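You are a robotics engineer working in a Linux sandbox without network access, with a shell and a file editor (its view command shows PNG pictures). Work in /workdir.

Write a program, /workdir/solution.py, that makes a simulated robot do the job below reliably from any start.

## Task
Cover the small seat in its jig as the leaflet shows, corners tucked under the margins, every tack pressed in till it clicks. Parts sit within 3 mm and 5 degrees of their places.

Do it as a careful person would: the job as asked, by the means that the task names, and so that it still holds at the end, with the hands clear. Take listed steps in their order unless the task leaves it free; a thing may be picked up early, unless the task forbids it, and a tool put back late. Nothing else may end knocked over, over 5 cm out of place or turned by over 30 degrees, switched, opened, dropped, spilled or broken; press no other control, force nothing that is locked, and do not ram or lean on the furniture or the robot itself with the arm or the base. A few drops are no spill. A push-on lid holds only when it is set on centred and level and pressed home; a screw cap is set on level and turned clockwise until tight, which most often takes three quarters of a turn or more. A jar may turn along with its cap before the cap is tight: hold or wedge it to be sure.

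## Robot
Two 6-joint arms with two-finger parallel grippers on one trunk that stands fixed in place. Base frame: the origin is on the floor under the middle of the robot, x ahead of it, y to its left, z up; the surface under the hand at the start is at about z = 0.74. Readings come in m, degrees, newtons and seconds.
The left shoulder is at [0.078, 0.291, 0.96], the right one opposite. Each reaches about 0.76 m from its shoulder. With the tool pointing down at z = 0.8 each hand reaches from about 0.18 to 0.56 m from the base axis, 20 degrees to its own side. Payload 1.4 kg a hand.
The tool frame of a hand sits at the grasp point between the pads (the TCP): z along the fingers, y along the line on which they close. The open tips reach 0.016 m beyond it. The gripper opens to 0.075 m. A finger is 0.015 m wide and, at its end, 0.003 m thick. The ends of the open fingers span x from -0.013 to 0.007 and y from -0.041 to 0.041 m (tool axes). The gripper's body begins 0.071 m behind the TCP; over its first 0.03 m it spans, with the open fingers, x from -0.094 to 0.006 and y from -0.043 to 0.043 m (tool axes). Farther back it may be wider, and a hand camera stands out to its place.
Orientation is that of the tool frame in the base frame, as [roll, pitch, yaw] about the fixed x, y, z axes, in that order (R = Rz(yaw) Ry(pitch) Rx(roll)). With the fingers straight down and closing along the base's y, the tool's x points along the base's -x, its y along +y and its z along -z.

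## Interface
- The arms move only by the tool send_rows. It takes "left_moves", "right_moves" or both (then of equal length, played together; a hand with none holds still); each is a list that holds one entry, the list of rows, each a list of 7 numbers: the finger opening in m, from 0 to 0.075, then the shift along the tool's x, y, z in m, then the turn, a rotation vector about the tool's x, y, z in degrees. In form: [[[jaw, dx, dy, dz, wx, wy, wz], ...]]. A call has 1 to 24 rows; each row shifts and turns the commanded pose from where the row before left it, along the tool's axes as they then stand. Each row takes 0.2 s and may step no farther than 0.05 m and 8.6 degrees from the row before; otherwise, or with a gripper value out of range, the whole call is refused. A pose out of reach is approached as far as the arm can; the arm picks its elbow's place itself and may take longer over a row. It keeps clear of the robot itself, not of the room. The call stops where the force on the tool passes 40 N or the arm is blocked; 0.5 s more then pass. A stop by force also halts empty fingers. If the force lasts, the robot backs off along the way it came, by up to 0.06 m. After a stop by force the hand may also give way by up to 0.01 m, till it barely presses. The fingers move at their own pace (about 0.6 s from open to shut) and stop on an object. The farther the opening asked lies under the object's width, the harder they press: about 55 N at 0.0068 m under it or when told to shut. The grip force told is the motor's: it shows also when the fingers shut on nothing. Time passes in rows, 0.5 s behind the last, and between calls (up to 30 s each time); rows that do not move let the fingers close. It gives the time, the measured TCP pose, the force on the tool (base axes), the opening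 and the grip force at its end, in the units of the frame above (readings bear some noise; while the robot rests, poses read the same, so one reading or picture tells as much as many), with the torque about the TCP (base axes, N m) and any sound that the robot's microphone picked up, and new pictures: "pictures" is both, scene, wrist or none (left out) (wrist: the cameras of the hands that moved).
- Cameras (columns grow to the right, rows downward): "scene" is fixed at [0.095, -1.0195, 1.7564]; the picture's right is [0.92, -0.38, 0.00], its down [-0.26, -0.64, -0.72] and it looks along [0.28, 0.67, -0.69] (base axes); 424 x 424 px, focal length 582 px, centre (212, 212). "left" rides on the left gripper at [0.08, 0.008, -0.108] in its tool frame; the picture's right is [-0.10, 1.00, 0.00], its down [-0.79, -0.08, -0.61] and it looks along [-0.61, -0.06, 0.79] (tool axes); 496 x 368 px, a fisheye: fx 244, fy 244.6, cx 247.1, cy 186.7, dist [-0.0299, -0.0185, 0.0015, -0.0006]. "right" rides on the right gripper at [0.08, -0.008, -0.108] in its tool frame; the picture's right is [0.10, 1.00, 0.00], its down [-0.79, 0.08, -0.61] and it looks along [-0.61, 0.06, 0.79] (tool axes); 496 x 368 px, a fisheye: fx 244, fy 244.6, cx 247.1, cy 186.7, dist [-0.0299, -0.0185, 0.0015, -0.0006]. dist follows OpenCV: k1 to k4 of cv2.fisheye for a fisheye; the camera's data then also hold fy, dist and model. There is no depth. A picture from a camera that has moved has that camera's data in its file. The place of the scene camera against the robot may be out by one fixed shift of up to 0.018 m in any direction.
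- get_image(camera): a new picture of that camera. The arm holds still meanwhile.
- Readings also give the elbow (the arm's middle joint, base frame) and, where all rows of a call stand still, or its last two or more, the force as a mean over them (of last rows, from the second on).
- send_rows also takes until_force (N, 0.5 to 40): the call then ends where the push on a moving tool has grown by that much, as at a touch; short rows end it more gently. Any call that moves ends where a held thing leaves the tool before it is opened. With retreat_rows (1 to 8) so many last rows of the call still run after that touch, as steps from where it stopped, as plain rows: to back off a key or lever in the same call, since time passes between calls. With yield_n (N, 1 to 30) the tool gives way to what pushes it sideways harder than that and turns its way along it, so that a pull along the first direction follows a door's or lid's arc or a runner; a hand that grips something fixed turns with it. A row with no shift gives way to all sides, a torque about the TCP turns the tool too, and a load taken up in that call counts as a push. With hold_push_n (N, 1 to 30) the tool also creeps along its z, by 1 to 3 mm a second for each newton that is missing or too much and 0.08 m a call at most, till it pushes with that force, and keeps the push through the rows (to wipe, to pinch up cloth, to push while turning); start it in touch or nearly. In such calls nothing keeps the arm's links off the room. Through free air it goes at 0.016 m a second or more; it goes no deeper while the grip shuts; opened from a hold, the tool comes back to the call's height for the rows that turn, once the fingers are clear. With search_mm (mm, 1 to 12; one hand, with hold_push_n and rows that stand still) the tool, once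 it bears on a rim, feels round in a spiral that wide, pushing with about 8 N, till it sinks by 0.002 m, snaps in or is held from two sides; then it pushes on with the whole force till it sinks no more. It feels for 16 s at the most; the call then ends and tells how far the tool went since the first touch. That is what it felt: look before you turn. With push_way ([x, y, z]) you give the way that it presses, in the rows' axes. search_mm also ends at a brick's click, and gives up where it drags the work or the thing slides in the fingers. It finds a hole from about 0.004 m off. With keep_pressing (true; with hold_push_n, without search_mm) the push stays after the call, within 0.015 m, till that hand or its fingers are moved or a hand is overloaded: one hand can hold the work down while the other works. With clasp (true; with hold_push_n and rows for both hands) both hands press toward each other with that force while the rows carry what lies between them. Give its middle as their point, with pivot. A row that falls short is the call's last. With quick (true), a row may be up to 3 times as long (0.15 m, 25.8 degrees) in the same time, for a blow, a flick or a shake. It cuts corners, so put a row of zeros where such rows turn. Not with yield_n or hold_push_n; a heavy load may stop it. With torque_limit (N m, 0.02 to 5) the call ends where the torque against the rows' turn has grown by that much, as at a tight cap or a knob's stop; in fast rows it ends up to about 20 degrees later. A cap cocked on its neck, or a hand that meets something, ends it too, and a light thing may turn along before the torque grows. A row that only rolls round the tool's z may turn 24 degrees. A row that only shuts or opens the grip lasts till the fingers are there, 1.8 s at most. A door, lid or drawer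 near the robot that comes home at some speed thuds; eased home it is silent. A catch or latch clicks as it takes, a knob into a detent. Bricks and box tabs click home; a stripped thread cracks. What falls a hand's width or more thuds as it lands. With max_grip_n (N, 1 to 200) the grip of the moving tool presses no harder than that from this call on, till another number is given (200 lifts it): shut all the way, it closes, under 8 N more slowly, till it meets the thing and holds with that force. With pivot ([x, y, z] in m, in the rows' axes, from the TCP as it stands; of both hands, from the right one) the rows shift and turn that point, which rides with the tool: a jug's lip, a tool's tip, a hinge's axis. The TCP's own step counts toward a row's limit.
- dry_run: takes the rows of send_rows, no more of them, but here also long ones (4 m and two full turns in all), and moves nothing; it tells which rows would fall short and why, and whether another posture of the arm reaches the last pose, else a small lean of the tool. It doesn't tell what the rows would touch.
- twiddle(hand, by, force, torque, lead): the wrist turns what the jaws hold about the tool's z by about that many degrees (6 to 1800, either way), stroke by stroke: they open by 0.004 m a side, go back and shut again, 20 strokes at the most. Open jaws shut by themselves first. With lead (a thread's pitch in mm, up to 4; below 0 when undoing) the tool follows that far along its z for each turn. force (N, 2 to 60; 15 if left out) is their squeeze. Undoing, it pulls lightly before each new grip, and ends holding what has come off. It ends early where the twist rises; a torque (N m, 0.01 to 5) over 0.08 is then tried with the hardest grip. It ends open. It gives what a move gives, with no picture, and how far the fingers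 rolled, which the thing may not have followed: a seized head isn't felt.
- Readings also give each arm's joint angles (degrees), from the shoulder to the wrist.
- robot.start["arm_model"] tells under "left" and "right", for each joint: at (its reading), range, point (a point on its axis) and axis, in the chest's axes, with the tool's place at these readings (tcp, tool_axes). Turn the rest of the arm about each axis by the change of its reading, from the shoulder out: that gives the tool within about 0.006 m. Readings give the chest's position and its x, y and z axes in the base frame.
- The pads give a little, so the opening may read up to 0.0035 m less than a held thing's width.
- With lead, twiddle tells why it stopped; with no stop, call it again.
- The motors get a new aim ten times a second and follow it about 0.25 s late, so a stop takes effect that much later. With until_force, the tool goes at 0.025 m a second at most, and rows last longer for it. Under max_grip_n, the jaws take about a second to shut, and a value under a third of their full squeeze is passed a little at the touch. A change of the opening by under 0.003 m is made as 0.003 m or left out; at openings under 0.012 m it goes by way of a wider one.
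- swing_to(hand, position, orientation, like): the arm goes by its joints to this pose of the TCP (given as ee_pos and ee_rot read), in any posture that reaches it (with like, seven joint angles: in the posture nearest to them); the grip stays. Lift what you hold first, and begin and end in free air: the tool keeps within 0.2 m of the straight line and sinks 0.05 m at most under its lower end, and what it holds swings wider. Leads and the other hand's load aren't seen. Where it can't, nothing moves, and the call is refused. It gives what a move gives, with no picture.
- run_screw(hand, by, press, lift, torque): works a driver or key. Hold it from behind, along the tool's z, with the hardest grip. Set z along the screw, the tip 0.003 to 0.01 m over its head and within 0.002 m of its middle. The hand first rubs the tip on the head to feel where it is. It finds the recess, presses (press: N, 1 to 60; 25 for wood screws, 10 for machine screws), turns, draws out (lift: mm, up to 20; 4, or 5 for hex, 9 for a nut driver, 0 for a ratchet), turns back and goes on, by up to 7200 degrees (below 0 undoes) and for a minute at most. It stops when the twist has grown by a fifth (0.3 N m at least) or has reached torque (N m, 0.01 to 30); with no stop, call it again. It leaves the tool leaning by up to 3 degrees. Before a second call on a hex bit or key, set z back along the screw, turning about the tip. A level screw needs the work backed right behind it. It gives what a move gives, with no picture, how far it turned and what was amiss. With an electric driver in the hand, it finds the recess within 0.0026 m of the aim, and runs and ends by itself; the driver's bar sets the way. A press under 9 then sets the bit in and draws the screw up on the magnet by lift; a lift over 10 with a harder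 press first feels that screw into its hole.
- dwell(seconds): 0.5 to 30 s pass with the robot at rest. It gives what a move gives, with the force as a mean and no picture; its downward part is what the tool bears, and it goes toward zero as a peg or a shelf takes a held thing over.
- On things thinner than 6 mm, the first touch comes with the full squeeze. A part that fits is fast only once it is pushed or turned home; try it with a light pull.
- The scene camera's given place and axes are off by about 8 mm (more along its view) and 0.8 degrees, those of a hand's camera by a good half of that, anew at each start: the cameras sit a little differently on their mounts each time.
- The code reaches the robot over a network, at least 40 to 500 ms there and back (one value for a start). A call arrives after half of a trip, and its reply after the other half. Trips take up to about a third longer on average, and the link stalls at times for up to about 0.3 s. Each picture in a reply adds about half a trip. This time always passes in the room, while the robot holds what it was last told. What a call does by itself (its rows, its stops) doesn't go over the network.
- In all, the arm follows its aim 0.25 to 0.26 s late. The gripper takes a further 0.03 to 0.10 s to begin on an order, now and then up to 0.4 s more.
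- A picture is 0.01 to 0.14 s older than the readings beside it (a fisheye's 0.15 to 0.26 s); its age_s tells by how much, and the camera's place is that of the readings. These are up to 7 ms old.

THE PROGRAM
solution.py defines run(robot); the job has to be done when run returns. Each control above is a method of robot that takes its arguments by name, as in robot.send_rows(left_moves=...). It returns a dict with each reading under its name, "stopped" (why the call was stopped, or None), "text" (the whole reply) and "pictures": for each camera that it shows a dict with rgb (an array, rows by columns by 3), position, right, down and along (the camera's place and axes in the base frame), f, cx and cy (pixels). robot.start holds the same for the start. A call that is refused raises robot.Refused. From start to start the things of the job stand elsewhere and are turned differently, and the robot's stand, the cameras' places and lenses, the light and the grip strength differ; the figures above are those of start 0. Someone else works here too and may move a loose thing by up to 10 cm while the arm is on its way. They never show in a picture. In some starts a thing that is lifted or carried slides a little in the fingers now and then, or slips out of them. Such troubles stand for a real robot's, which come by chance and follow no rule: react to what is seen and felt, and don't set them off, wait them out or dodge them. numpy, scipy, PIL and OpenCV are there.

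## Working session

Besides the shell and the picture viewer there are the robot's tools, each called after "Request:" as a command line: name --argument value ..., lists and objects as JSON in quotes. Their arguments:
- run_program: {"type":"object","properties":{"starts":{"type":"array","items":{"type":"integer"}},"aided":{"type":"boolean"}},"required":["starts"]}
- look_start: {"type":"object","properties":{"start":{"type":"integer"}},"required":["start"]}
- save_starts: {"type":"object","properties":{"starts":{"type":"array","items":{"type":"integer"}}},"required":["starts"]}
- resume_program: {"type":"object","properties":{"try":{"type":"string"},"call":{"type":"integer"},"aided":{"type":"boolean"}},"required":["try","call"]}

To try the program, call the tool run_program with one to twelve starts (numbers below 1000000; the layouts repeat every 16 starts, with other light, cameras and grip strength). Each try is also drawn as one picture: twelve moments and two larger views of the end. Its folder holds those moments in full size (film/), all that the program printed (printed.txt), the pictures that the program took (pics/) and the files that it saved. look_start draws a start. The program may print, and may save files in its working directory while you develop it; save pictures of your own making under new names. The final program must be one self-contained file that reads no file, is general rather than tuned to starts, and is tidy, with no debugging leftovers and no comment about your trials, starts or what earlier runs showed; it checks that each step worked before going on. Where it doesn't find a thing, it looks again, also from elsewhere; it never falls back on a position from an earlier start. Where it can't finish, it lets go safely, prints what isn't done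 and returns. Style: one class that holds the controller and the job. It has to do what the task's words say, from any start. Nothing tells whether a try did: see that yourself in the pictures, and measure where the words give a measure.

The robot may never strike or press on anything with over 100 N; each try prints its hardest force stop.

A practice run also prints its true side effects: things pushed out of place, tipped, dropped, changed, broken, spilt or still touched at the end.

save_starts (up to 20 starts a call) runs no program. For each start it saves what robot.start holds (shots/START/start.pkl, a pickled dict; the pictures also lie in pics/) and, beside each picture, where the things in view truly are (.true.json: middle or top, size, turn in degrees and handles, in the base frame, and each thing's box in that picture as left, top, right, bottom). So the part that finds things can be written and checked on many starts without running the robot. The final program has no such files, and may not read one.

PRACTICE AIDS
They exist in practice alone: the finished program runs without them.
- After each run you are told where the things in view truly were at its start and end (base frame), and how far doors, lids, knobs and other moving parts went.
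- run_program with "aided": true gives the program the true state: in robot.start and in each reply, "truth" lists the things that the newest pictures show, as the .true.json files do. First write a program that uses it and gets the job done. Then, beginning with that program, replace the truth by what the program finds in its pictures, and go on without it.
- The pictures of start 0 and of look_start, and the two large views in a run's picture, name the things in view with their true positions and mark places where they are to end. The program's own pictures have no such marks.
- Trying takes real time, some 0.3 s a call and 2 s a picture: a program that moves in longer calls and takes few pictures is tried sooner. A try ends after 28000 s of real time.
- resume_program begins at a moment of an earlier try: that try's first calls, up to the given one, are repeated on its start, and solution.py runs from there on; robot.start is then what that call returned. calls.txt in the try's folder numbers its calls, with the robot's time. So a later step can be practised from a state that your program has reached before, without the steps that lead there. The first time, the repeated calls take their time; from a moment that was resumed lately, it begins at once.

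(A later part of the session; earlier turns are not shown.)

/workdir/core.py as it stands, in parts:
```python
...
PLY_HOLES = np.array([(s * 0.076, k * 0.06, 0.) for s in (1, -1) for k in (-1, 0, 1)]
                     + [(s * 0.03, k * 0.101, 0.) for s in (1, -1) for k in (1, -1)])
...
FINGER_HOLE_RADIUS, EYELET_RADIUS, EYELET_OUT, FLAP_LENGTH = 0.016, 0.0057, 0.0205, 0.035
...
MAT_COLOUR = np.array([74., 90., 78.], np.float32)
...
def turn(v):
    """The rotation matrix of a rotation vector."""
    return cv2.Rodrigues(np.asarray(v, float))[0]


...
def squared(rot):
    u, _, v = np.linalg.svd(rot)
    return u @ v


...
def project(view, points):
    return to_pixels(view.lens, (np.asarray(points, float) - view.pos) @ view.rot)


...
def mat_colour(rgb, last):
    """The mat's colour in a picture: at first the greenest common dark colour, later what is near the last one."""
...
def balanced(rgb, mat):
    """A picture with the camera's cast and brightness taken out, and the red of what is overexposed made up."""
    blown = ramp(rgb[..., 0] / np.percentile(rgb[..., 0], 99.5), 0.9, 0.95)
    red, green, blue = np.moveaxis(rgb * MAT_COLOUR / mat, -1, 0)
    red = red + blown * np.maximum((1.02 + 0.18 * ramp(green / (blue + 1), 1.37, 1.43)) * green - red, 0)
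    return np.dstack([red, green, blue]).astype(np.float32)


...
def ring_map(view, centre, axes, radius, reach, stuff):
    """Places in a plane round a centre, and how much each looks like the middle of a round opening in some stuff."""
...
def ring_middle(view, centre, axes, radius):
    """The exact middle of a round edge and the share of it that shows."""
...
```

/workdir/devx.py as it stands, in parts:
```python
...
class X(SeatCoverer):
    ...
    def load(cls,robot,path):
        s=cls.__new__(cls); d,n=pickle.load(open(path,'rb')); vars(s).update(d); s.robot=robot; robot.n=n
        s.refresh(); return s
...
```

```bash
cd /workdir && sed -n 1600,1994p core.py
```

```text
            for yaw in yaws:
                yield Bag(head=head, axis=tack_axis(yaw, 0), ground=0., tries=0)

    def lay_pose(self, arm, held, place, margin=0.0025):
        """The tool's pose that lays a held tack on its side at a place, or None."""
        for pitch in lay_pitches(held):
            rot = attitude(bearing(place.axis) - bearing(attitude(0, pitch) @ held.axis), pitch)
            pos = place.head - rot @ held.head
            pos[2] = 0.001 + max(tack_extent(rot @ held.axis, -UP) - (rot @ held.head)[2], finger_extent(rot, -UP))
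            if self.clearance(pos, rot, 0.034, 0.) > margin and self.reaches(arm, pos, rot):
                return pos, rot
        return None

    def note_tacks(self, view, place):
        """Renew the list of loose tacks by a picture; it is trusted most round the place that it is aimed at.

        Shadows at the seat can look like tacks, so what shows there counts as tried already and comes last.
        """
        taken = [self.hole_place(index) for index, state in enumerate(self.holes) if state != 'empty']
        taken += list(self.on_part(self.ply.part, FINGER_HOLES))
        seen = [tack for tack in self.see_tacks(view) if tack.head[0] < MAT_BACK
                and np.linalg.norm((taken - tack.head)[:, :2], axis=1).min() > 0.018]
        for tack in seen:
            at_seat = bool(np.all(np.abs(tack.head[:2]) < (0.125, 0.145)))
            tack.tries = max([old.tries for old in self.tacks + self.phantoms
                              if np.linalg.norm(old.head - tack.head) < 0.018], default=2 * at_seat)
        unseen = [old for old in self.tacks if all(np.linalg.norm(old.head - tack.head) > 0.018 for tack in seen)]
        self.tacks = seen
        for old in unseen:
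            if np.linalg.norm((old.head - place)[:2]) > 0.05 or self.patch(view, old.head).seen < 0.8:
                self.tacks.append(old)
            else:
                old.tries += 1
                self.phantoms.append(old)

    def view_ground(self, place, distance, turned=0):
        """Look down on a place for tacks; returns the picture, or None if neither arm gets there."""
        arms = self.nearest_arms(place + [0, 0.06 if self.active.side == 'left' else -0.06, 0])
        for arm in arms:
            if self.visit(arm, self.vantage(arm, place, distance, turned), 0.06):
                view = self.look(arm)
                self.note_tacks(view, place)
                return view
        return None

    def seek_tacks(self, times):
        """Look over the front of the table; from the second time on farther afield and from other sides."""
        for side in (-1, 1) if self.active.side == 'right' else (1, -1):
            for x, y in TACK_GROUNDS if times else TACK_GROUNDS[:3]:
                if side * y > TABLE_END:
                    self.view_ground(np.array([x, side * y, 0.]), 0.23, side * (0, 0, 45, -45)[times % 4])

    def inspect(self, tack):
        """Look closely at a tack; from further sides unless it is plain how it lies."""
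        last = None
        for turned in np.roll([0, 60, -60], -int(tack.tries > 1) * int(tack.tries)):
            place = tack.head
            view = self.view_ground(place, 0.17, turned)
            if view is None:
                continue
            tack = min(self.tacks, key=lambda other: np.linalg.norm(other.head - place), default=None)
            if tack is None or np.linalg.norm(tack.head - place) > 0.03:
                raise Trouble('a tack isn\'t where it was')
            self.note(self.active, 'inspect', tack, round(tack.score, 2), round(bearing(tack.axis)))
            plain = tack.score > 0.9 and abs(tack.axis[2]) < 0.1 and unit(view.pos - tack.head)[2] > 0.9
            if plain or last is not None and last.axis @ tack.axis > 0.98:
                return tack
            last = tack
        raise Trouble('it isn\'t clear how a tack lies')

    def take_tack(self, arm, tack, grasp):
        """Take a tack and note its pose in the tool's axes."""
        self.use(arm)
        over = grasp.pos + (0.032 if tack.axis[2] > 0.5 else 0.026) * UP
        self.travel(arm, over, grasp.rot, jaw=grasp.jaw)
        self.close_in(arm, over, grasp.rot, within=0.003)
        view = self.look(arm)
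        patch = self.patch(view, tack.head)
        hidden = patch.seen < 0.45 or patch.ray[2] > -0.6
        again = tack if hidden else self.fit_tack(view, project(view, tack.head), like=tack)
        if again.score < 0.45 or np.linalg.norm(again.head - tack.head) > (0.009 if again.score > 0.8 else 0.006):
            raise Trouble('a tack has moved')
        self.note(arm, 'again', again, grasp.kind, round(again.score, 2), np.round((again.head - tack.head) * 1000, 1))
        pos = grasp.pos + again.head - tack.head
        self.settle(arm, pos + (0.018 if tack.axis[2] > 0.5 else 0.012) * UP, grasp.rot, rows=2)
        self.steer(arm, pos, grasp.rot, rows=5)
        self.grip(arm, 0., 25)
        if abs(arm.width - GRIP_WIDTHS[grasp.kind]) > 0.0017:
            raise Trouble('the fingers don\'t get hold of a tack')
        self.tacks = [other for other in self.tacks if other is not tack]
        arm.held = held = self.in_hand(Bag(head=again.head, axis=tack.axis), *self.tool(arm))
        held.width, held.tries, held.mishaps = arm.width, tack.tries, 0
        if grasp.kind != 'ends':
            held.head[1], held.axis = 0, unit(held.axis * [1, 0, 1])
        self.nudge(arm, 0.025 * UP)
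        self.note(arm, 'lifted', held, np.round(held.head * 1000, 1))
        self.check_hold(arm, 'tack', held.width - 0.002)

    @staticmethod
    def in_hand(tack, pos, rot):
        return Bag(head=rot.T @ (tack.head - pos), axis=rot.T @ tack.axis)

    def lay_down(self, arm, places):
        """Lay the held tack down at the first of some places that suits the way it is held; returns that place."""
        for place in chain(islice(places, 40), self.lay_bys(None, self.tool(arm)[0])):
            pose = self.lay_pose(arm, arm.held, place, 0.0015)
            if pose is not None:
                break
        else:
            raise Trouble('there is no room to lay a tack down')
        self.travel(arm, pose[0] + 0.02 * UP, pose[1])
        self.check_hold(arm, 'tack', arm.held.width - 0.002)
        self.steer(arm, *pose, rows=4)
        place.tries, arm.held = arm.held.tries, None
        self.tacks.append(place)
        self.let_go(arm, arm.width + 0.012)
        return place

    def plan_shift(self, tack):
        """The arm and the grasp that take a tack, and lay-bys for it, at best those of an arm with eyelets to fill."""
        pin_down = Bag(head=np.array([0., 0., 0.009]), axis=attitude(0, 90 - STEEP).T @ -UP)
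        arms = self.nearest_arms(tack.head)
        grasps = {(grasp.kind, grasp.yaw, grasp.pitch): grasp
                  for grasp in sorted(self.grasps(tack), key=lambda grasp: grasp.merit)
                  if lay_pitches(self.in_hand(tack, grasp.pos, grasp.rot))}
        ways = sorted(product(grasps.values(), arms), key=lambda way: (way[1] is not arms[0]) - way[0].merit)
        ways = list(islice(((grasp, arm) for grasp, arm in ways if self.reaches(arm, grasp.pos, grasp.rot, 0.032)
                            and self.clearance(grasp.pos + 0.026 * UP, grasp.rot, grasp.jaw) > 0.003), 24))
        ways = ways[min(max(tack.tries - 2, 0), len(ways) // 2):]
        users = [arm for arm in arms if self.choose_hole(arm, pin_down) is not None]
        everyone, self.tacks = self.tacks, [other for other in self.tacks if other is not tack]
        try:
            for user in users + [None]:
                places = self.lay_bys(user, tack.head)
                for grasp, arm in ways:
                    places, trials = tee(places)
                    held = self.in_hand(tack, grasp.pos, grasp.rot)
                    if any(self.lay_pose(arm, held, place) for place in islice(trials, 40)):
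                        self.note(arm, 'shift', grasp.kind, round(grasp.yaw), grasp.pitch, round(grasp.merit, 1), user and user.side)
                        return arm, grasp, places
        finally:
            self.tacks = everyone
        raise Trouble('neither hand can get at a tack')

    def hole_place(self, index):
        """The mouth of an eyelet, as far over toward the hole beneath as is of use."""
        hole = self.on_part(self.ply.part, PLY_HOLES[index])
        eyelets = np.vstack([self.on_part(flap.part, flap.eyelets) for flap in self.margins])
        eyelet = eyelets[np.linalg.norm(eyelets - hole, axis=1).argmin()]
        return np.r_[(0.6 * hole + 0.4 * eyelet)[:2], RIM + 0.001]

    def insert_pose(self, arm, held, index):
        """The tool's pose that has a held tack's point at the mouth of an eyelet, or None."""
        hole, pitch = self.hole_place(index), min(np.degrees(np.arctan2(held.axis[0], held.axis[2])), 53)
        for turned in (0, 15, -15, 30, -30, 45, -45):
            rot = attitude(self.radial(arm, hole) + turned, pitch)
            pos = hole - rot @ (held.head + PIN_END * held.axis)
            if (self.clearance(pos - 0.009 * UP, rot, 0.027, RIM) > 0.003 and self.stretch(arm, pos, rot) < 0.503
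                    and self.reaches(arm, pos - 0.01 * UP, rot, 0.06)):
                return pos, rot
        return None

    def choose_hole(self, arm, held):
        """The empty eyelet that an arm should fill next: its own side and the back come first."""
        side = 1 if arm.side == 'left' else -1
        order = np.argsort(-PLY_HOLES @ [0.7, side, 0] + 0.3 * self.misses)
        return next((int(i) for i in order if self.holes[i] == 'empty' and self.insert_pose(arm, held, i)), None)

    def insert_tack(self, arm, index):
        """Stand the held tack in an eyelet, feeling round for the opening."""
        held = arm.held
        pos, rot = self.insert_pose(arm, held, index) or (None, None)
        self.goal(arm, pos, rot)
        self.travel(arm, pos + 0.05 * UP, rot)
        self.look(arm)
        self.note(arm, 'carried', held, index)
        mouth = self.hole_place(index) - rot @ (held.head + PIN_END * held.axis)
        ahead = unit(rot[:, 2] * [1, 1, 0])
        for along, aside in FEELERS:
            self.check_hold(arm, 'tack', held.width - 0.002)
            pos = mouth + along * ahead + aside * np.cross(UP, ahead)
            self.settle(arm, pos + 0.004 * UP, rot, rows=2 if along or aside else 5)
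            self.note(arm, 'over', held, np.round(self.hole_place(index) * 1000, 1))
            self.steer(arm, pos - 0.005 * UP, rot, rows=4)
            if self.tool(arm)[0][2] > pos[2] - 0.003:
                self.ease(arm, np.zeros(3), np.zeros(3), rows=10, swirl=0.002)
            if self.tool(arm)[0][2] < pos[2] - 0.003:
                self.ease(arm, -0.006 * UP, np.zeros(3), rows=6, swirl=0.001)
            self.note(arm, 'tried', held, round((pos[2] - self.tool(arm)[0][2]) * 1000, 1))
            if self.tool(arm)[0][2] < pos[2] - 0.007 or arm.width < held.width - 0.002:
                arm.held = None
                if self.holes[index] == 'empty':
                    self.holes[index] = 'standing'
                self.let_go(arm, 0.026, 0.025)
                return
        self.misses[index] += 1
        raise Trouble('a tack doesn\'t go into its eyelet')

    def stand_tack(self, tack):
        """Bring a loose tack into an empty eyelet, by way of a lay-by if it lies awkwardly."""
        for _ in range(3):
            tack = self.inspect(tack)
            for arm in self.nearest_arms(tack.head):
                grasp = self.steep_grasp(arm, tack)
                index = grasp and self.choose_hole(arm, self.in_hand(tack, grasp.pos, grasp.rot))
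                if index is not None:
                    self.take_tack(arm, tack, grasp)
                    self.insert_tack(arm, index)
                    return
            arm, grasp, places = self.plan_shift(tack)
            self.take_tack(arm, tack, grasp)
            tack = self.lay_down(arm, places)
        raise Trouble('a tack doesn\'t come to lie right')

    def press_plan(self, index):
        """The arm and the steepest pose that has the ends of its shut fingers on a tack's head."""
        top = np.r_[self.hole_place(index)[:2], TACK_TOP]
        ways = product(self.arms.values(), (5, 15, 22, 28, 33, 38, 43, 48, 53), (0, 20, -20))
        for arm, pitch, turned in sorted(ways, key=lambda way: way[1] + 12 * (way[0] is not self.active)):
            rot = attitude(self.radial(arm, top) + turned, pitch)
            points = SHUT_FINGERS @ rot.T
            pos = top - points[points[:, 2] < points[:, 2].min() + 0.0003].mean(0)
            if (self.stretch(arm, pos, rot) < 0.495 and self.reaches(arm, pos - 0.01 * UP, rot, 0.045)
                    and self.clearance(pos + 0.006 * UP, rot, 0.) > 0.004 and self.clearance(pos, rot, None) > 0.006):
                self.note(arm, 'press', index, arm.side, pitch, turned)
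                return arm, pos, rot
        raise Trouble('neither hand can press a tack')

    def shows_head(self, view, index):
        """Whether a picture shows a tack's head on an eyelet; None where it can't tell."""
        head = np.r_[self.hole_place(index)[:2], TACK_TOP - HEAD_HALF]
        patch = self.patch(view, head)
        if patch.seen < 0.6 or patch.distance > 0.27 or patch.ray[2] > -0.5:
            return None
        score = tack_match(patch, head[None], -UP[None])[0]
        self.note(self.active, 'standing', index, round(score, 2))
        return bool(score > 0)

    def miss_tack(self, index):
        """Note that an eyelet has lost its tack, which may lie close by."""
        self.holes[index] = 'empty'
        self.misses[index] += 1
        self.tacks.append(Bag(head=self.hole_place(index) + HEAD_RADIUS * UP, axis=UP, ground=RIM, score=0, tries=0))

    def press_tack(self, index):
        """Press a standing tack till it clicks.

        The foam gives under a slow push, so the push is a brisk one. Leaning fingers tend to skid ahead, so they aim at
        the near side of the head and draw back a little.
        """
        arm, pos, rot = self.press_plan(index)
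        self.use(arm)
        lean = rot[:, 2] * [1, 1, 0]
        for gap, further in RUN_UPS:
            self.travel(arm, pos + 0.025 * UP, rot, jaw=0.)
            if self.shows_head(self.look(arm), index) is False:
                self.miss_tack(index)
                raise Trouble('a tack doesn\'t stand in its eyelet')
            if self.holes[index] == 'home':
                return
            self.settle(arm, pos + gap * UP - 0.0105 * lean + further * unit(lean), rot, within=0.0012)
            start, axes = arm.aim
            rows = self.rows_to(arm, start - (0.06 + gap) * (UP + 0.4 * self.heading @ lean), axes, 0.15)
            self.send(arm, rows + self.rows_to(arm, start + 0.01 * UP, axes, 0.15), quick=True)
            self.note(arm, 'jab', gap)
            self.loosen()
            if self.reply['stopped']:
                self.let_go(arm, 0., 0.02)
        if self.holes[index] != 'home':
            self.misses[index] += 1
            raise Trouble('a tack doesn\'t click')

    def recover(self):
        """After a mishap: lay down a tack that is still held, or note about where it fell, and draw the hand up."""
        arm = self.active
        held = arm.held
        if held is not None and arm.width > 0.0012:
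            held.mishaps += 1
            if held.mishaps < 4:
                self.draw_up(arm, 0.025)
                self.lay_down(arm, self.lay_bys(arm, self.tool(arm)[0]))
                return
            self.nudge(arm, -self.tool(arm)[0][2] * UP, until_force=10)
        if held is not None:
            below = np.r_[self.tool(arm)[0][:2], 0]
            below[2] = self.ground_under(below) + HEAD_RADIUS
            self.tacks.append(Bag(head=below, axis=UP, ground=0., score=0, tries=0))
        arm.held = None
        self.let_go(arm, min(arm.width + 0.01, 0.075) if arm.jaw < arm.width - 0.002 else arm.jaw, 0.025)

    def check_tacks(self):
        """Look over the seat for a head on every eyelet."""
        unchecked = list(range(len(self.holes)))
        for index in range(len(self.holes)):
            view = self.look_at(self.hole_place(index) * [0.5, 0.5, 1]) if index in unchecked else None
            for other in list(unchecked) if view else ():
                shows = self.shows_head(view, other)
                if shows is not None:
                    unchecked.remove(other)
                    if not shows:
                        self.miss_tack(other)
        return all(state == 'home' for state in self.holes)

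    def set_tacks(self):
        searches = 0
        for _ in range(90):
            tacks = [tack for tack in self.tacks if tack.tries <= 2 * searches]
            standing = [i for i, state in enumerate(self.holes) if state == 'standing' and self.misses[i] < 4]
            try:
                if self.active.held is not None:
                    self.recover()
                elif standing:
                    self.press_tack(standing[0])
                elif 'empty' not in self.holes:
                    if self.check_tacks():
                        return
                    if 'empty' not in self.holes:
                        break
                elif tacks:
                    side = 1 if self.active.side == 'left' else -1
                    tack = min(tacks, key=lambda t: t.tries + abs(t.head[1]) + 0.8 * (side * t.head[1] < -0.05))
                    tack.tries += 1
                    self.stand_tack(tack)
                elif searches < 6:
                    searches += 1
                    self.seek_tacks(searches - 1)
                else:
                    break
            except Trouble as trouble:
                print(f'{trouble}; going on')
                self.attempt(self.recover)
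        raise Trouble(f'only {self.holes.count("home")} of the {len(self.holes)} tacks have clicked')

    @staticmethod
    def attempt(step, *arguments):
        try:
            step(*arguments)
        except Trouble as trouble:
            print(trouble)

    # ---------------------------------------------------------------- the job

    def slide_seat(self):
        """Take the ply by its finger holes and slide the whole seat to the middle of the jig."""
        plan = self.plan_carry(self.ply, self.foam.seated * UP, 0.)
        if plan is None:
            raise Trouble('neither arm can take the ply')
        arm, held, _ = plan
        self.use(arm)
        self.take_slab(arm, self.ply, held)
        pos, rot = self.tool(arm)
        offset = DRAG + [self.fit[self.ply.part][0], (pos + rot @ held.pos)[1], 0.]
        for _ in range(5):
            miss = (pos - offset - self.tool(arm)[0]) * [1, 1, 0]
            if np.linalg.norm(miss) < 0.0005 or np.linalg.norm(self.lag(arm)) > 0.012 or self.reply['stopped']:
                break
            self.nudge(arm, miss, rest=2)
        self.note(arm, 'slid', offset, self.tool(arm)[0] - pos)
        for thing in [self.ply] + self.margins:
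            self.fit[thing.part][:2] += (self.tool(arm)[0] - pos)[:2]

    def centre_seat(self):
        """Folding and pressing shove the seat about in its jig; bring it back, and check the tacks once more."""
        for _ in range(3):
            self.note(self.active, 'found', self.fit[self.ply.part])
            if np.linalg.norm(self.fit[self.ply.part][:2] + DRAG[:2]) < 0.0012:
                break
            self.attempt(self.slide_seat)
            self.let_go(self.active, 0.053)
            self.loosen()
            self.set_tacks()
        if np.linalg.norm(self.fit[self.ply.part][:2]) > 0.003:
            raise Trouble('the seat doesn\'t sit in the middle of its jig')

    def prepare(self):
        self.find_jig()
        self.survey()
        for slab in (self.foam, self.ply):
            self.seat_slab(slab)
        self.fold_flaps(self.corners)
        self.ply.covered = True
        self.fold_flaps(self.margins)

    def run(self):
        try:
            self.prepare()
            self.set_tacks()
            self.centre_seat()
            print('The seat is covered, and all ten tacks have clicked.')
        except Exception as trouble:
            print(f'Not done: {trouble}.')
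            if self.active is not None:
                self.attempt(self.recover)
        if self.active is not None:
            self.attempt(self.park, self.active)
```

```bash
cd /workdir && ls runs/059_start144 runs/059_start144/pics | grep png | tr '\n' ' '; echo; cat runs/059_start144/calls.txt | tail -150 | cut -c1-150; cat endtile.py; cat devx.py | head -120
```

```text
film.png 000_left.png 000_right.png 000_scene.png 004_left.png 008_right.png 013_right.png 015_right.png 018_right.png 021_right.png 023_right.png 026_right.png 029_right.png 031_right.png 034_right.png 038_left.png 041_left.png 044_left.png 047_left.png 049_left.png 052_left.png 055_left.png 057_left.png 060_left.png 062_left.png 072_left.png 075_left.png 083_left.png 085_left.png 088_left.png 098_right.png 101_right.png 114_right.png 116_right.png 123_right.png 126_right.png 128_right.png 130_right.png 141_right.png 175_right.png 177_right.png 180_right.png 182_right.png 184_right.png 214_right.png 216_right.png 219_right.png 221_right.png 223_right.png 232_right.png 233_right.png 235_right.png 245_right.png 247_right.png 256_right.png 258_right.png 
67 168.3 s send_rows
68 169.8 s send_rows
69 171.6 s send_rows
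70 177.3 s send_rows
71 178.9 s send_rows
72 184.2 s send_rows
73 185.3 s send_rows
74 190.5 s send_rows
75 191.7 s send_rows
76 195.1 s send_rows
77 197.8 s send_rows
78 200.6 s send_rows
79 203.3 s send_rows
80 206.5 s send_rows
81 209.2 s send_rows
82 211.4 s send_rows
83 212.7 s send_rows
84 214.4 s send_rows
85 216.6 s send_rows
86 217.7 s send_rows
87 220.8 s send_rows
88 222.0 s send_rows
89 225.4 s send_rows
90 228.2 s send_rows
91 231.3 s send_rows
92 234.1 s send_rows
93 236.4 s send_rows
94 237.6 s send_rows
95 241.0 s send_rows
96 242.1 s send_rows
97 245.9 s send_rows
98 247.0 s send_rows
99 250.0 s send_rows
100 251.1 s send_rows
101 254.9 s send_rows
102 258.1 s send_rows
103 262.9 s send_rows
104 268.4 s send_rows
105 269.8 s send_rows
106 270.9 s send_rows
107 272.6 s send_rows
108 275.0 s send_rows
109 276.1 s send_rows
110 282.2 s send_rows
111 290.7 s send_rows
112 293.9 s send_rows
113 298.7 s send_rows
114 300.1 s send_rows
115 301.8 s send_rows
116 307.7 s send_rows
117 308.8 s send_rows
118 316.1 s send_rows
119 319.3 s send_rows
120 322.0 s send_rows
121 327.2 s send_rows
122 328.5 s send_rows
123 330.2 s send_rows
124 336.0 s send_rows
125 338.6 s send_rows
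126 341.8 s send_rows
127 346.6 s send_rows
128 347.9 s send_rows
129 349.6 s send_rows
130 355.6 s send_rows
131 361.3 s send_rows
132 363.0 s send_rows
133 366.2 s send_rows
134 371.1 s send_rows
135 372.5 s send_rows
136 374.2 s send_rows
137 378.8 s send_rows
138 379.9 s send_rows
139 382.6 s send_rows
140 383.8 s send_rows
141 386.4 s send_rows
142 387.6 s send_rows
143 390.8 s send_rows
144 391.9 s send_rows
145 394.8 s send_rows
146 395.9 s send_rows
147 403.5 s send_rows
148 406.6 s send_rows
149 409.4 s send_rows
150 414.4 s send_rows
151 415.7 s send_rows
152 417.4 s send_rows
153 422.0 s send_rows
154 425.2 s send_rows
155 427.9 s send_rows
156 433.1 s send_rows
157 434.4 s send_rows
158 436.2 s send_rows
159 440.8 s send_rows
160 443.9 s send_rows
161 446.6 s send_rows
162 451.4 s send_rows
163 452.7 s send_rows
164 454.5 s send_rows
165 460.3 s send_rows
166 461.8 s send_rows
167 465.0 s send_rows
168 467.8 s send_rows
169 472.5 s send_rows
170 474.0 s send_rows
171 475.8 s send_rows
172 478.9 s send_rows
173 480.0 s send_rows
174 482.1 s send_rows
175 483.3 s send_rows
176 485.6 s send_rows
177 486.8 s send_rows
178 489.6 s send_rows
179 490.7 s send_rows
180 493.4 s send_rows
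181 494.6 s send_rows
182 500.4 s send_rows
183 503.6 s send_rows
184 506.3 s send_rows
185 511.4 s send_rows
186 512.8 s send_rows
187 514.6 s send_rows
188 517.1 s send_rows
189 518.3 s send_rows
190 519.6 s send_rows
191 521.9 s send_rows
192 523.0 s send_rows
193 528.7 s send_rows
194 531.9 s send_rows
195 534.8 s send_rows
196 537.5 s send_rows
197 542.5 s send_rows
198 543.9 s send_rows
199 545.6 s send_rows
200 548.1 s send_rows
201 549.3 s send_rows
202 551.5 s send_rows
203 552.6 s send_rows
204 558.2 s send_rows
205 561.4 s send_rows
206 564.1 s send_rows
207 569.0 s send_rows
208 570.4 s send_rows
209 572.1 s send_rows
210 574.6 s send_rows
211 575.8 s send_rows
212 578.0 s send_rows
213 579.1 s send_rows
214 580.5 s send_rows
215 586.3 s send_rows
216 587.5 s send_rows
import sys,glob,cv2,numpy as np
ims=[]
for d in sorted(glob.glob(f'runs/{sys.argv[1]}_*')):
    f=sorted(p for p in glob.glob(d+'/pics/*.png') if 'scene' not in p)
    f.sort(key=lambda p:int(p.split('/')[-1].split('_')[0]))
    im=cv2.imread(f[-1])[0:290,68:428].copy(); cv2.putText(im,d.split('start')[-1],(4,18),0,0.6,(0,255,255),2); ims.append(im)
while len(ims)%4: ims.append(ims[0]*0)
cv2.imwrite('endtile.png',np.vstack([np.hstack(ims[i:i+4]) for i in range(0,len(ims),4)]))
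import sys, pickle, os, traceback
sys.path.insert(0,os.environ.get('CORE','/workdir'))
from core import *
np.set_printoptions(precision=4,suppress=True,linewidth=200)
class Rec:
    "records calls"
    def __init__(s,robot):
        s.r=robot; s.start=robot.start; s.Refused=robot.Refused; s.log=[('start',{},robot.start)]; s.n=0; s.truth=robot.start.get('truth')
    def __getattr__(s,name):
        def f(**k):
            r=getattr(s.r,name)(**k); s.n+=1
            s.log.append((name,k,{**r,'text':r['text'][-300:] if r.get('stopped') or r.get('heard') else '','pictures':{c:{**p,'rgb':None} for c,p in (r.get('pictures') or {}).items()}}))
            if 'truth' in r: s.truth=r['truth']
            if r.get('heard') or r.get('stopped'): say(f'   !{s.n}',r.get('heard'),str(r.get('stopped'))[:100],[l for l in r['text'].split('\n') if l.startswith('stops so')])
            return r
        return f
OUT=None
def say(*a):
    global OUT
    if OUT is None: OUT=open('out.txt','w')
    print(*a,file=OUT,flush=True)
class X(SeatCoverer):
    def tru(s,name):
        return [t for t in s.robot.truth if name in t['name']]
    def loc(s,c): return np.array(c)-s.J()
    def rep(s,arm,tag=''):
        p,R=s.tool(arm); r=s.reply
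        extra=[l for l in r['text'].split('\n') if not l.startswith(('left','right','chest','time_s'))]
        say(f'#{s.robot.n}',arm.side[0],tag,'t',round(r['time_s']),'p',np.round(p*1000).astype(int),'w',arm.width,)
    def note(s,arm,tag,*a):
        if tag=='held' and a[0] is not None: a=(np.round(a[0][0]*1000,1),np.degrees(rotvec(a[0][1])).round(1))
        if tag in QUIET: return
        if a and isinstance(a[0],Bag):
            p,R=s.tool(arm) if hasattr(a[0],'width') else (0,np.eye(3))
            h=p+R@a[0].head; ax=R@a[0].axis; s.rep(arm,tag+' '+' '.join(str(x) for x in a[1:])+s.near(h+0.007*ax,ax)); return
        s.rep(arm,tag+' '+' '.join(str(x) for x in a))
        if tag in ('found',): s.slabs()
    def near(s,p,ax=None):
        if s.robot.truth and s.tru('tack'):
            t=min(s.tru('tack'),key=lambda t:np.linalg.norm(s.loc(t['centre'])-p)); return f" | mid {np.round(p*1000).astype(int)} {round(np.degrees(np.arccos(np.clip(-ax[2],-1,1))))} err {np.round((p-s.loc(t['centre']))*1000,1)} {t['tilt']} |"
        return f" | mid {np.round(p*1000).astype(int)} |"
    def flaps(s): say('   flaps',{t['name'].replace(' linen',''):t['now'] for t in s.tru('linen') if 'now' in t})
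    def save(s,name):
        d={k:v for k,v in vars(s).items() if k!='robot'}
        pickle.dump((d,s.robot.n),open(name+'.pkl','wb')); say('CHECKPOINT',name,s.robot.n)
    @classmethod
    def load(cls,robot,path):
        s=cls.__new__(cls); d,n=pickle.load(open(path,'rb')); vars(s).update(d); s.robot=robot; robot.n=n
        s.refresh(); return s
    def refresh(s):
        f=SeatCoverer.__new__(SeatCoverer); f.robot=Bag(start=pickle.load(open('/workdir/shots/0/start.pkl','rb'))); SeatCoverer.__init__(f,f.robot)
        for k,v in vars(f).items():
            if not hasattr(s,k): setattr(s,k,v)
        for a,b in zip(s.corners+s.margins,f.corners+f.margins): a.holes=b.holes
        for n in ('foam','ply'):
            for k,v in vars(getattr(f,n)).items():
                if k not in ('part','covered'): setattr(getattr(s,n),k,v)
        s.boxes={k:(v if isinstance(v,list) else [v]) for k,v in s.boxes.items() if k not in ('seat','fixtures')}; s.boxes={'fixtures':FIXTURES,**s.boxes}; s.fixtures=FIXTURES
        for n in ('foam','ply'):
            if s.ply.covered: s.boxes.pop(n,None)
        for fl in s.corners+s.margins:
            if not hasattr(fl,'tries'): fl.tries=0
        for n,a in f.arms.items():
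            for k,v in vars(a).items():
                if not hasattr(s.arms[n],k): setattr(s.arms[n],k,v)
    def snap(s,side): return s.robot.get_image(camera=side)
    def learn(s,v,m):
        arm=s.arms[v.side]; p0=s.tool(arm)[0]; n=SeatCoverer.learn(s,v,m)
        if VERB[0]: say('   look',v.side,len(m),n,'jump',np.round((s.tool(arm)[0]-p0)*1000,1))
        return n
    def slabs(s):
        if s.robot.truth: say('      truth',[(t['name'][:9],np.round((np.array(t['centre'])-s.J())*1000).tolist(),t['yaw'],t['tilt']) for t in s.tru('foam')+s.tru('ply')],{t['name'].replace(' linen',''):t['now'] for t in s.tru('linen') if abs(t.get('now',-35)+35)>1})
    def J(s):
        c=np.array([[x,y,0.752] for x in (0.46,0.51,0.56) for y in (0.02,-0.03,-0.08,-0.13,-0.18)])
        return c[np.linalg.norm(c-s.origin,axis=1).argmin()]
VERB=[1]; QUIET={'held','entry','down','corner','pressed','lifted','carried','over'}
def main(robot,f):
    import core,shutil; core.print=say; shutil.copy(core.__file__,'core.py')
    rec=Rec(robot)
    try: f(rec)
    except Exception: say(traceback.format_exc()); print('EXC')
    finally: pickle.dump(rec.log,open('log.pkl','wb'))
def cam_at(s,arm,cam,R):
    return np.array(cam)-R@arm.camera_pos,R

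def draw_tacks(s,views,found,name,K=3):
    ims=[]
    for v,ts in zip(views,found):
        for t in ts:
            c=project(v,t.head); x,y=int(c[0]),int(c[1]); r=30
            im=cv2.getRectSubPix(v.rgb,(2*r+1,2*r+1),(x,y)); im=cv2.resize((255*(im/255).clip(0,1)**0.7).astype(np.uint8),None,fx=K,fy=K,interpolation=cv2.INTER_CUBIC)
            e1=unit(np.cross(t.axis,[0.3,0.2,1])); e2=np.cross(t.axis,e1); A=np.linspace(0,2*np.pi,24)[:,None]
            f=lambda P:((project(v,P)-[x-r,y-r]+0.5)*K-0.5).round().astype(np.int32)
            for k in (-1,1):
                for u in f(t.head+k*HEAD_HALF*t.axis+HEAD_RADIUS*(np.cos(A)*e1+np.sin(A)*e2)): cv2.circle(im,tuple(map(int,u)),0,(255,0,0))
            cv2.polylines(im,[f(t.head+np.outer([HEAD_HALF,PIN_END],t.axis))],False,(255,0,0))
            cv2.putText(im,'%.2f %d %d %d'%(t.score,*(t.head*1000).round()),(0,10),0,0.4,(255,255,0)); ims.append(im)
    while len(ims)%10: ims.append(0*ims[0])
    cv2.imwrite(name,np.vstack([np.hstack(ims[i:i+10]) for i in range(0,len(ims),10)])[...,::-1])

class Replay:
    "plays the replies of a logged run back"
    class Refused(Exception): pass
    def __init__(s,run):
        s.log=pickle.load(open(f'/workdir/runs/{run}/log.pkl','rb')); s.start=s.log[0][2]; s.i=0; s.n=0; s.truth=s.start.get('truth')
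        import glob
        P=[p for _,_,r in s.log[1:] for p in (r.get('pictures') or {}).values()]
        F=sorted(glob.glob(f'/workdir/runs/{run}/pics/*.png'),key=lambda f:int(os.path.basename(f).split('_')[0]))
        for p,f in zip(P[::-1],F[::-1]): p['file']=f
    def __getattr__(s,name):
        if name.startswith('__'): raise AttributeError(name)
        def f(**k):
            s.i+=1; s.n+=1
            if s.i>=len(s.log): raise StopIteration
            r=s.log[s.i][2]; s.truth=r.get('truth',s.truth)
            return {**r,'pictures':{c:{**p,'rgb':cv2.imread(p['file'])[...,::-1].copy()} for c,p in (r.get('pictures') or {}).items()}}
        return f
def show_marks(s,v,marks=None):
    im=(255*(v.rgb/255).clip(0,1)**0.8).astype(np.uint8).copy()
    for m in (v.marks if marks is None else marks): cv2.circle(im,tuple(int(round(u)) for u in m[2]),5,(255,0,0),1)
```

```bash
cd /workdir && python -c "
import cv2,numpy as np
fs=['184','214','216','221','223','233','235','247','258']
ims=[]
for f in fs:
    im=cv2.imread(f'runs/059_start144/pics/{f}_right.png'); cv2.putText(im,f,(4,18),0,0.6,(0,255,255),2); ims.append(im)
cv2.imwrite('v/a.png',np.vstack([np.hstack(ims[i:i+3]) for i in range(0,9,3)]))
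"; cat runs/059_start144/pics/214_right.json; ls runs/059_start144; sed -n 120,160p devx.py; cat dev_full.py
```

```text
{"position": [0.4199, -0.1219, 0.9613], "right": [-0.4372, 0.8987, 0.0343], "down": [0.5476, 0.2358, 0.8028], "along": [0.7135, 0.3699, -0.5951], "f": 244.0, "cx": 247.1, "cy": 186.7, "fy": 244.6, "dist": [-0.0299, -0.0185, 0.0015, -0.0006], "model": "fisheye", "age_s": 0.199}calls.txt
film
film.png
pics
printed.txt
solution.py
    for m in (v.marks if marks is None else marks): cv2.circle(im,tuple(int(round(u)) for u in m[2]),5,(255,0,0),1)
    return im
def tile(ims,cols,name='/workdir/v/a.png'):
    ims=list(ims)
    while len(ims)%cols: ims.append(0*ims[0])
    cv2.imwrite(name,np.vstack([np.hstack(ims[i:i+cols]) for i in range(0,len(ims),cols)])[...,::-1])

class P(X):
    "plays only the pictures of a logged run back"
    def travel(s,*a,**k): pass
    def send(s,*a,**k): return s.reply
    def picture(s,arm):
        r=s.robot
        while True:
            r.i+=1; r.n=r.i; name,k,rep=r.log[r.i]; s.take(rep); r.truth=rep.get('truth',r.truth)
            nxt=r.log[r.i+1] if r.i+1<len(r.log) else None
            if rep.get('pictures') and not (nxt and nxt[1].get('pictures')): break
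        side=list(rep['pictures'])[0]
        p=rep['pictures'][side]
        return s.make_view(s.arms[side],{**p,'rgb':cv2.imread(p['file'])[...,::-1].copy()})
import sys; sys.path.insert(0,'/workdir')
from devx import *
import time
class Y(X):
    def prepare(s): X.prepare(s); s.slabs(); s.save('folded')
def job(r):
    s=Y(r); VERB[0]=0
    try: s.run()
    finally: say(s.holes,'cpu',round(time.process_time()),'t',s.reply['time_s']); s.save('end')
def run(robot): main(robot,job)
```

View /workdir/v/a.png

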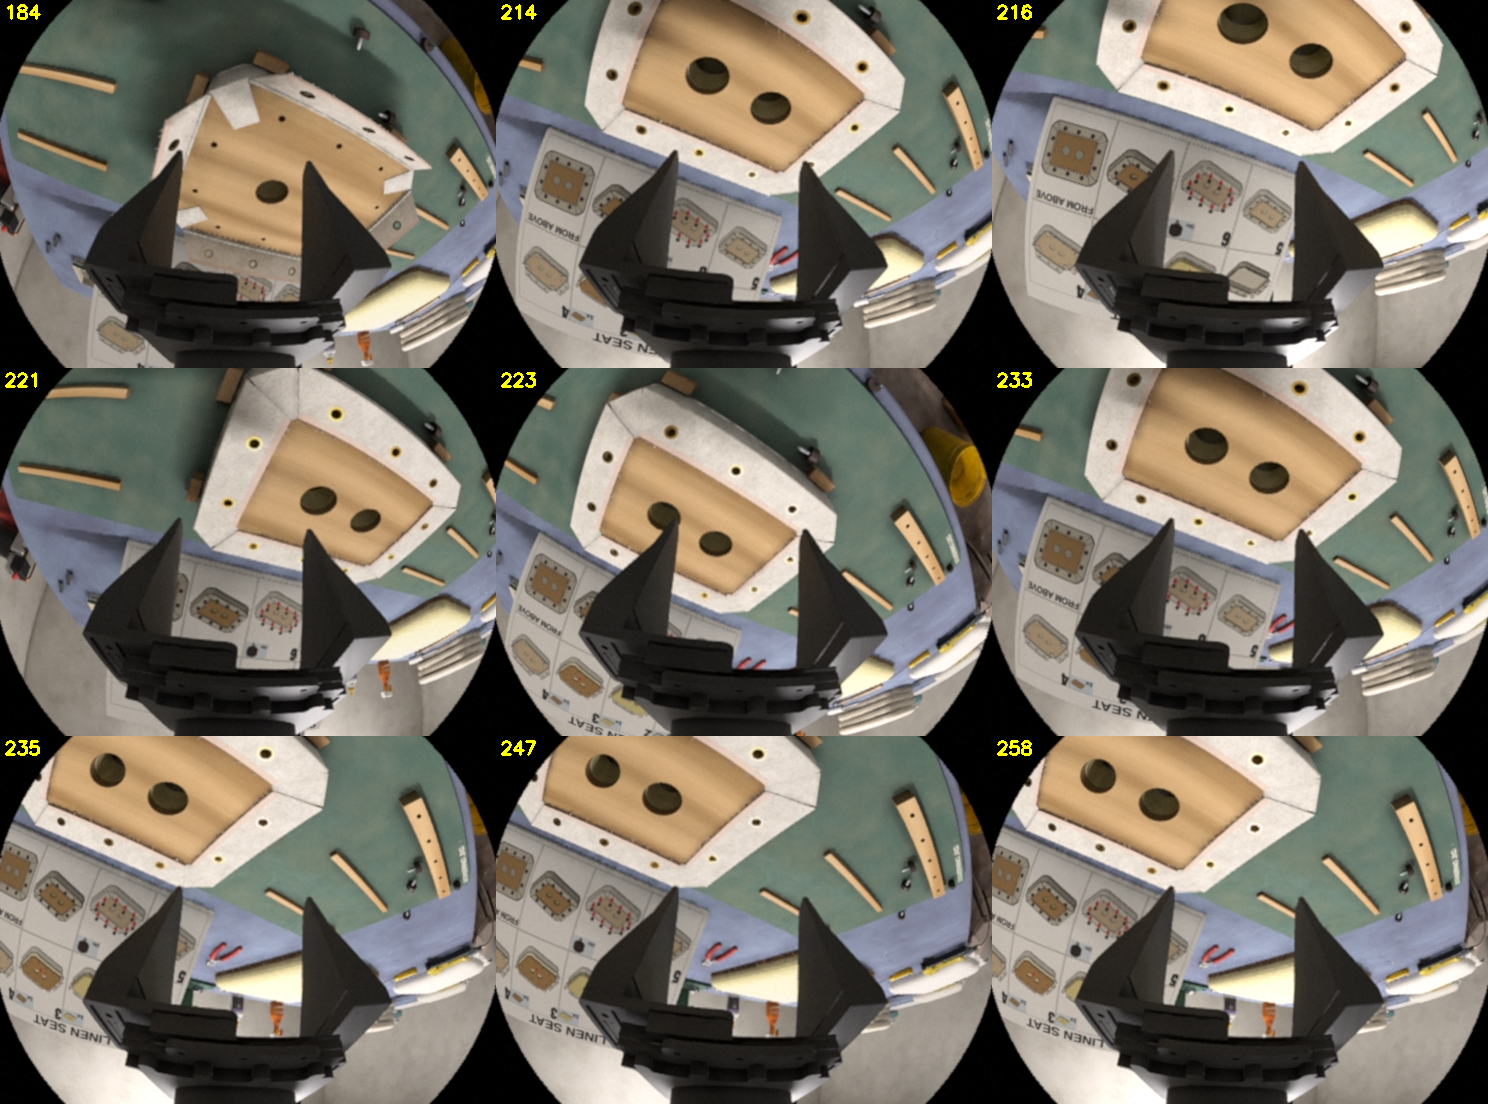

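```bash
cd /workdir && cat > t80.py <<'E'
from devx import *
import json
from scipy.optimize import least_squares
def mkview(path,J,mat=MAT_COLOUR):
    j=json.load(open(path+'.json')); rgb=cv2.imread(path+'.png')[...,::-1].astype(np.float32)
    m=mat_colour(rgb,mat)
    v=Bag(rgb=balanced(rgb,m),pos=np.array(j['position'])-J,rot=squared(np.array([j[k] for k in ('right','down','along')]).T),
          lens=Bag(focal=np.array([j['f'],j['fy']]),centre=np.array([j['cx'],j['cy']]),dist=np.array(j['dist'])),free=np.ones(rgb.shape[:2],np.uint8))
    v.brightest=np.percentile(v.rgb[...,1],99.5)
    return v,m
J=np.array([0.51,-0.08,0.752])
E=PLY_HOLES+[0,0,0.047]
def fitcam(v,pairs):
    p0,r0=v.pos.copy(),v.rot.copy()
    def f(x):
        v.pos,v.rot=p0+x[:3],turn(x[3:])@r0
        return np.r_[np.concatenate([project(v,p)-px for p,px in pairs]),x[:3]*30,x[3:]*3]
    r=least_squares(f,np.zeros(6)); f(r.x); print(np.round(r.fun[:-6],1))
for name,pairs in (('214',[((0,-0.029,0.043),(211,75)),((0,0.029,0.043),(274,107)),(E[9-2+1],(366,67)),(E[6],(358,128)),(E[0],(145,130)),(E[2],(256,174)),(E[5],(305,17))]),
                   ('235',[((0,-0.029,0.043),(108,33)),((0,0.029,0.043),(168,62)),(E[8],(263,86)),(E[6],(220,122)),(E[0],(61,85)),(E[2],(160,129)),(E[5],(265,17))])):
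    v,m=mkview(f'runs/059_start144/pics/{name}_right',J); print(name,m)
    fitcam(v,[(np.array(p),np.array(px)) for p,px in pairs])
    for i,e in enumerate(E):
        ray=e-v.pos; grain=(ray@ray)/abs(ray[2])/244
        pl,sc=ring_map(v,e,np.eye(3)[:2],EYELET_RADIUS,0.005,'linen'); mid,sh=ring_middle(v,pl[sc.argmax()],np.eye(3)[:2],EYELET_RADIUS)
        print(i,e,'r/grain %.2f'%(EYELET_RADIUS/grain),'score %.2f share %.2f'%(sc.max(),sh),np.round((mid-e)*1000,1))
E
python t80.py; python -c "
import cv2,numpy as np
a=cv2.imread('/workdir/runs/059_start144/pics/235_right.png')[0:160,140:340]; b=cv2.imread('/workdir/runs/059_start144/pics/214_right.png')[20:180,240:440]
cv2.imwrite('/workdir/v/a.png',cv2.resize(np.hstack([a,b]),None,fx=3.5,fy=3.5,interpolation=cv2.INTER_CUBIC))"
```

```text
214 [102.4928 118.6039 104.8948]
[ -1.7   2.8  -8.3 -25.   -4.2  -0.8 -10.6   1.    0.1  11.1   7.9   2.2  18.5  10.4]
0 [ 0.076 -0.06   0.047] r/grain 3.67 score 0.45 share 0.41 [-0.9 -4.7  0. ]
1 [0.076 0.    0.047] r/grain 5.62 score 0.47 share 0.39 [ 1.1 -2.7  0. ]
2 [0.076 0.06  0.047] r/grain 8.20 score 0.50 share 0.40 [ 4.4 -4.7  0. ]
3 [-0.076 -0.06   0.047] r/grain 2.22 score 0.00 share 0.03 [-6.  -5.9  0. ]
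4 [-0.076  0.     0.047] r/grain 2.81 score 0.30 share 0.30 [-0.2  5.8  0. ]
5 [-0.076  0.06   0.047] r/grain 3.34 score 0.12 share 0.00 [5.  2.9 0. ]
6 [0.03  0.101 0.047] r/grain 7.49 score 0.52 share 0.44 [-6.1  3.4  0. ]
7 [ 0.03  -0.101  0.047] r/grain 2.59 score 0.00 share 0.00 [-5.7 -5.7  0. ]
8 [-0.03   0.101  0.047] r/grain 4.91 score 0.88 share 0.93 [-1.   3.4  0. ]
9 [-0.03  -0.101  0.047] r/grain 2.19 score 0.00 share 0.00 [-5.7 -5.7  0. ]
235 [107.2865 123.6263 109.6349]
[-0.4 -0.   0.1 -0.6  0.1 -0.2 -1.1  0.4  0.5  0.4  0.5 -0.1  0.4  0.1]
0 [ 0.076 -0.06   0.047] r/grain 3.19 score 0.99 share 0.98 [ 0.4 -1.1  0. ]
1 [0.076 0.    0.047] r/grain 3.46 score 0.99 share 0.99 [ 0.5 -0.9  0. ]
2 [0.076 0.06  0.047] r/grain 3.36 score 0.90 share 0.95 [ 0.8 -0.9  0. ]
3 [-0.076 -0.06   0.047] r/grain 6.88 score 0.00 share 0.00 [-5.7 -5.7  0. ]
4 [-0.076  0.     0.047] r/grain 8.29 score 0.00 share 0.00 [-5.7 -5.7  0. ]
5 [-0.076  0.06   0.047] r/grain 7.73 score 0.56 share 0.93 [0.2 0.  0. ]
6 [0.03  0.101 0.047] r/grain 4.01 score 0.53 share 0.59 [ 1.9 -0.6  0. ]
7 [ 0.03  -0.101  0.047] r/grain 3.62 score 0.60 share 0.81 [ 0.3 -0.6  0. ]
8 [-0.03   0.101  0.047] r/grain 5.47 score 0.54 share 0.49 [ 2.2 -0.7  0. ]
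9 [-0.03  -0.101  0.047] r/grain 4.76 score 0.00 share 0.00 [-5.7 -5.7  0. ]
```

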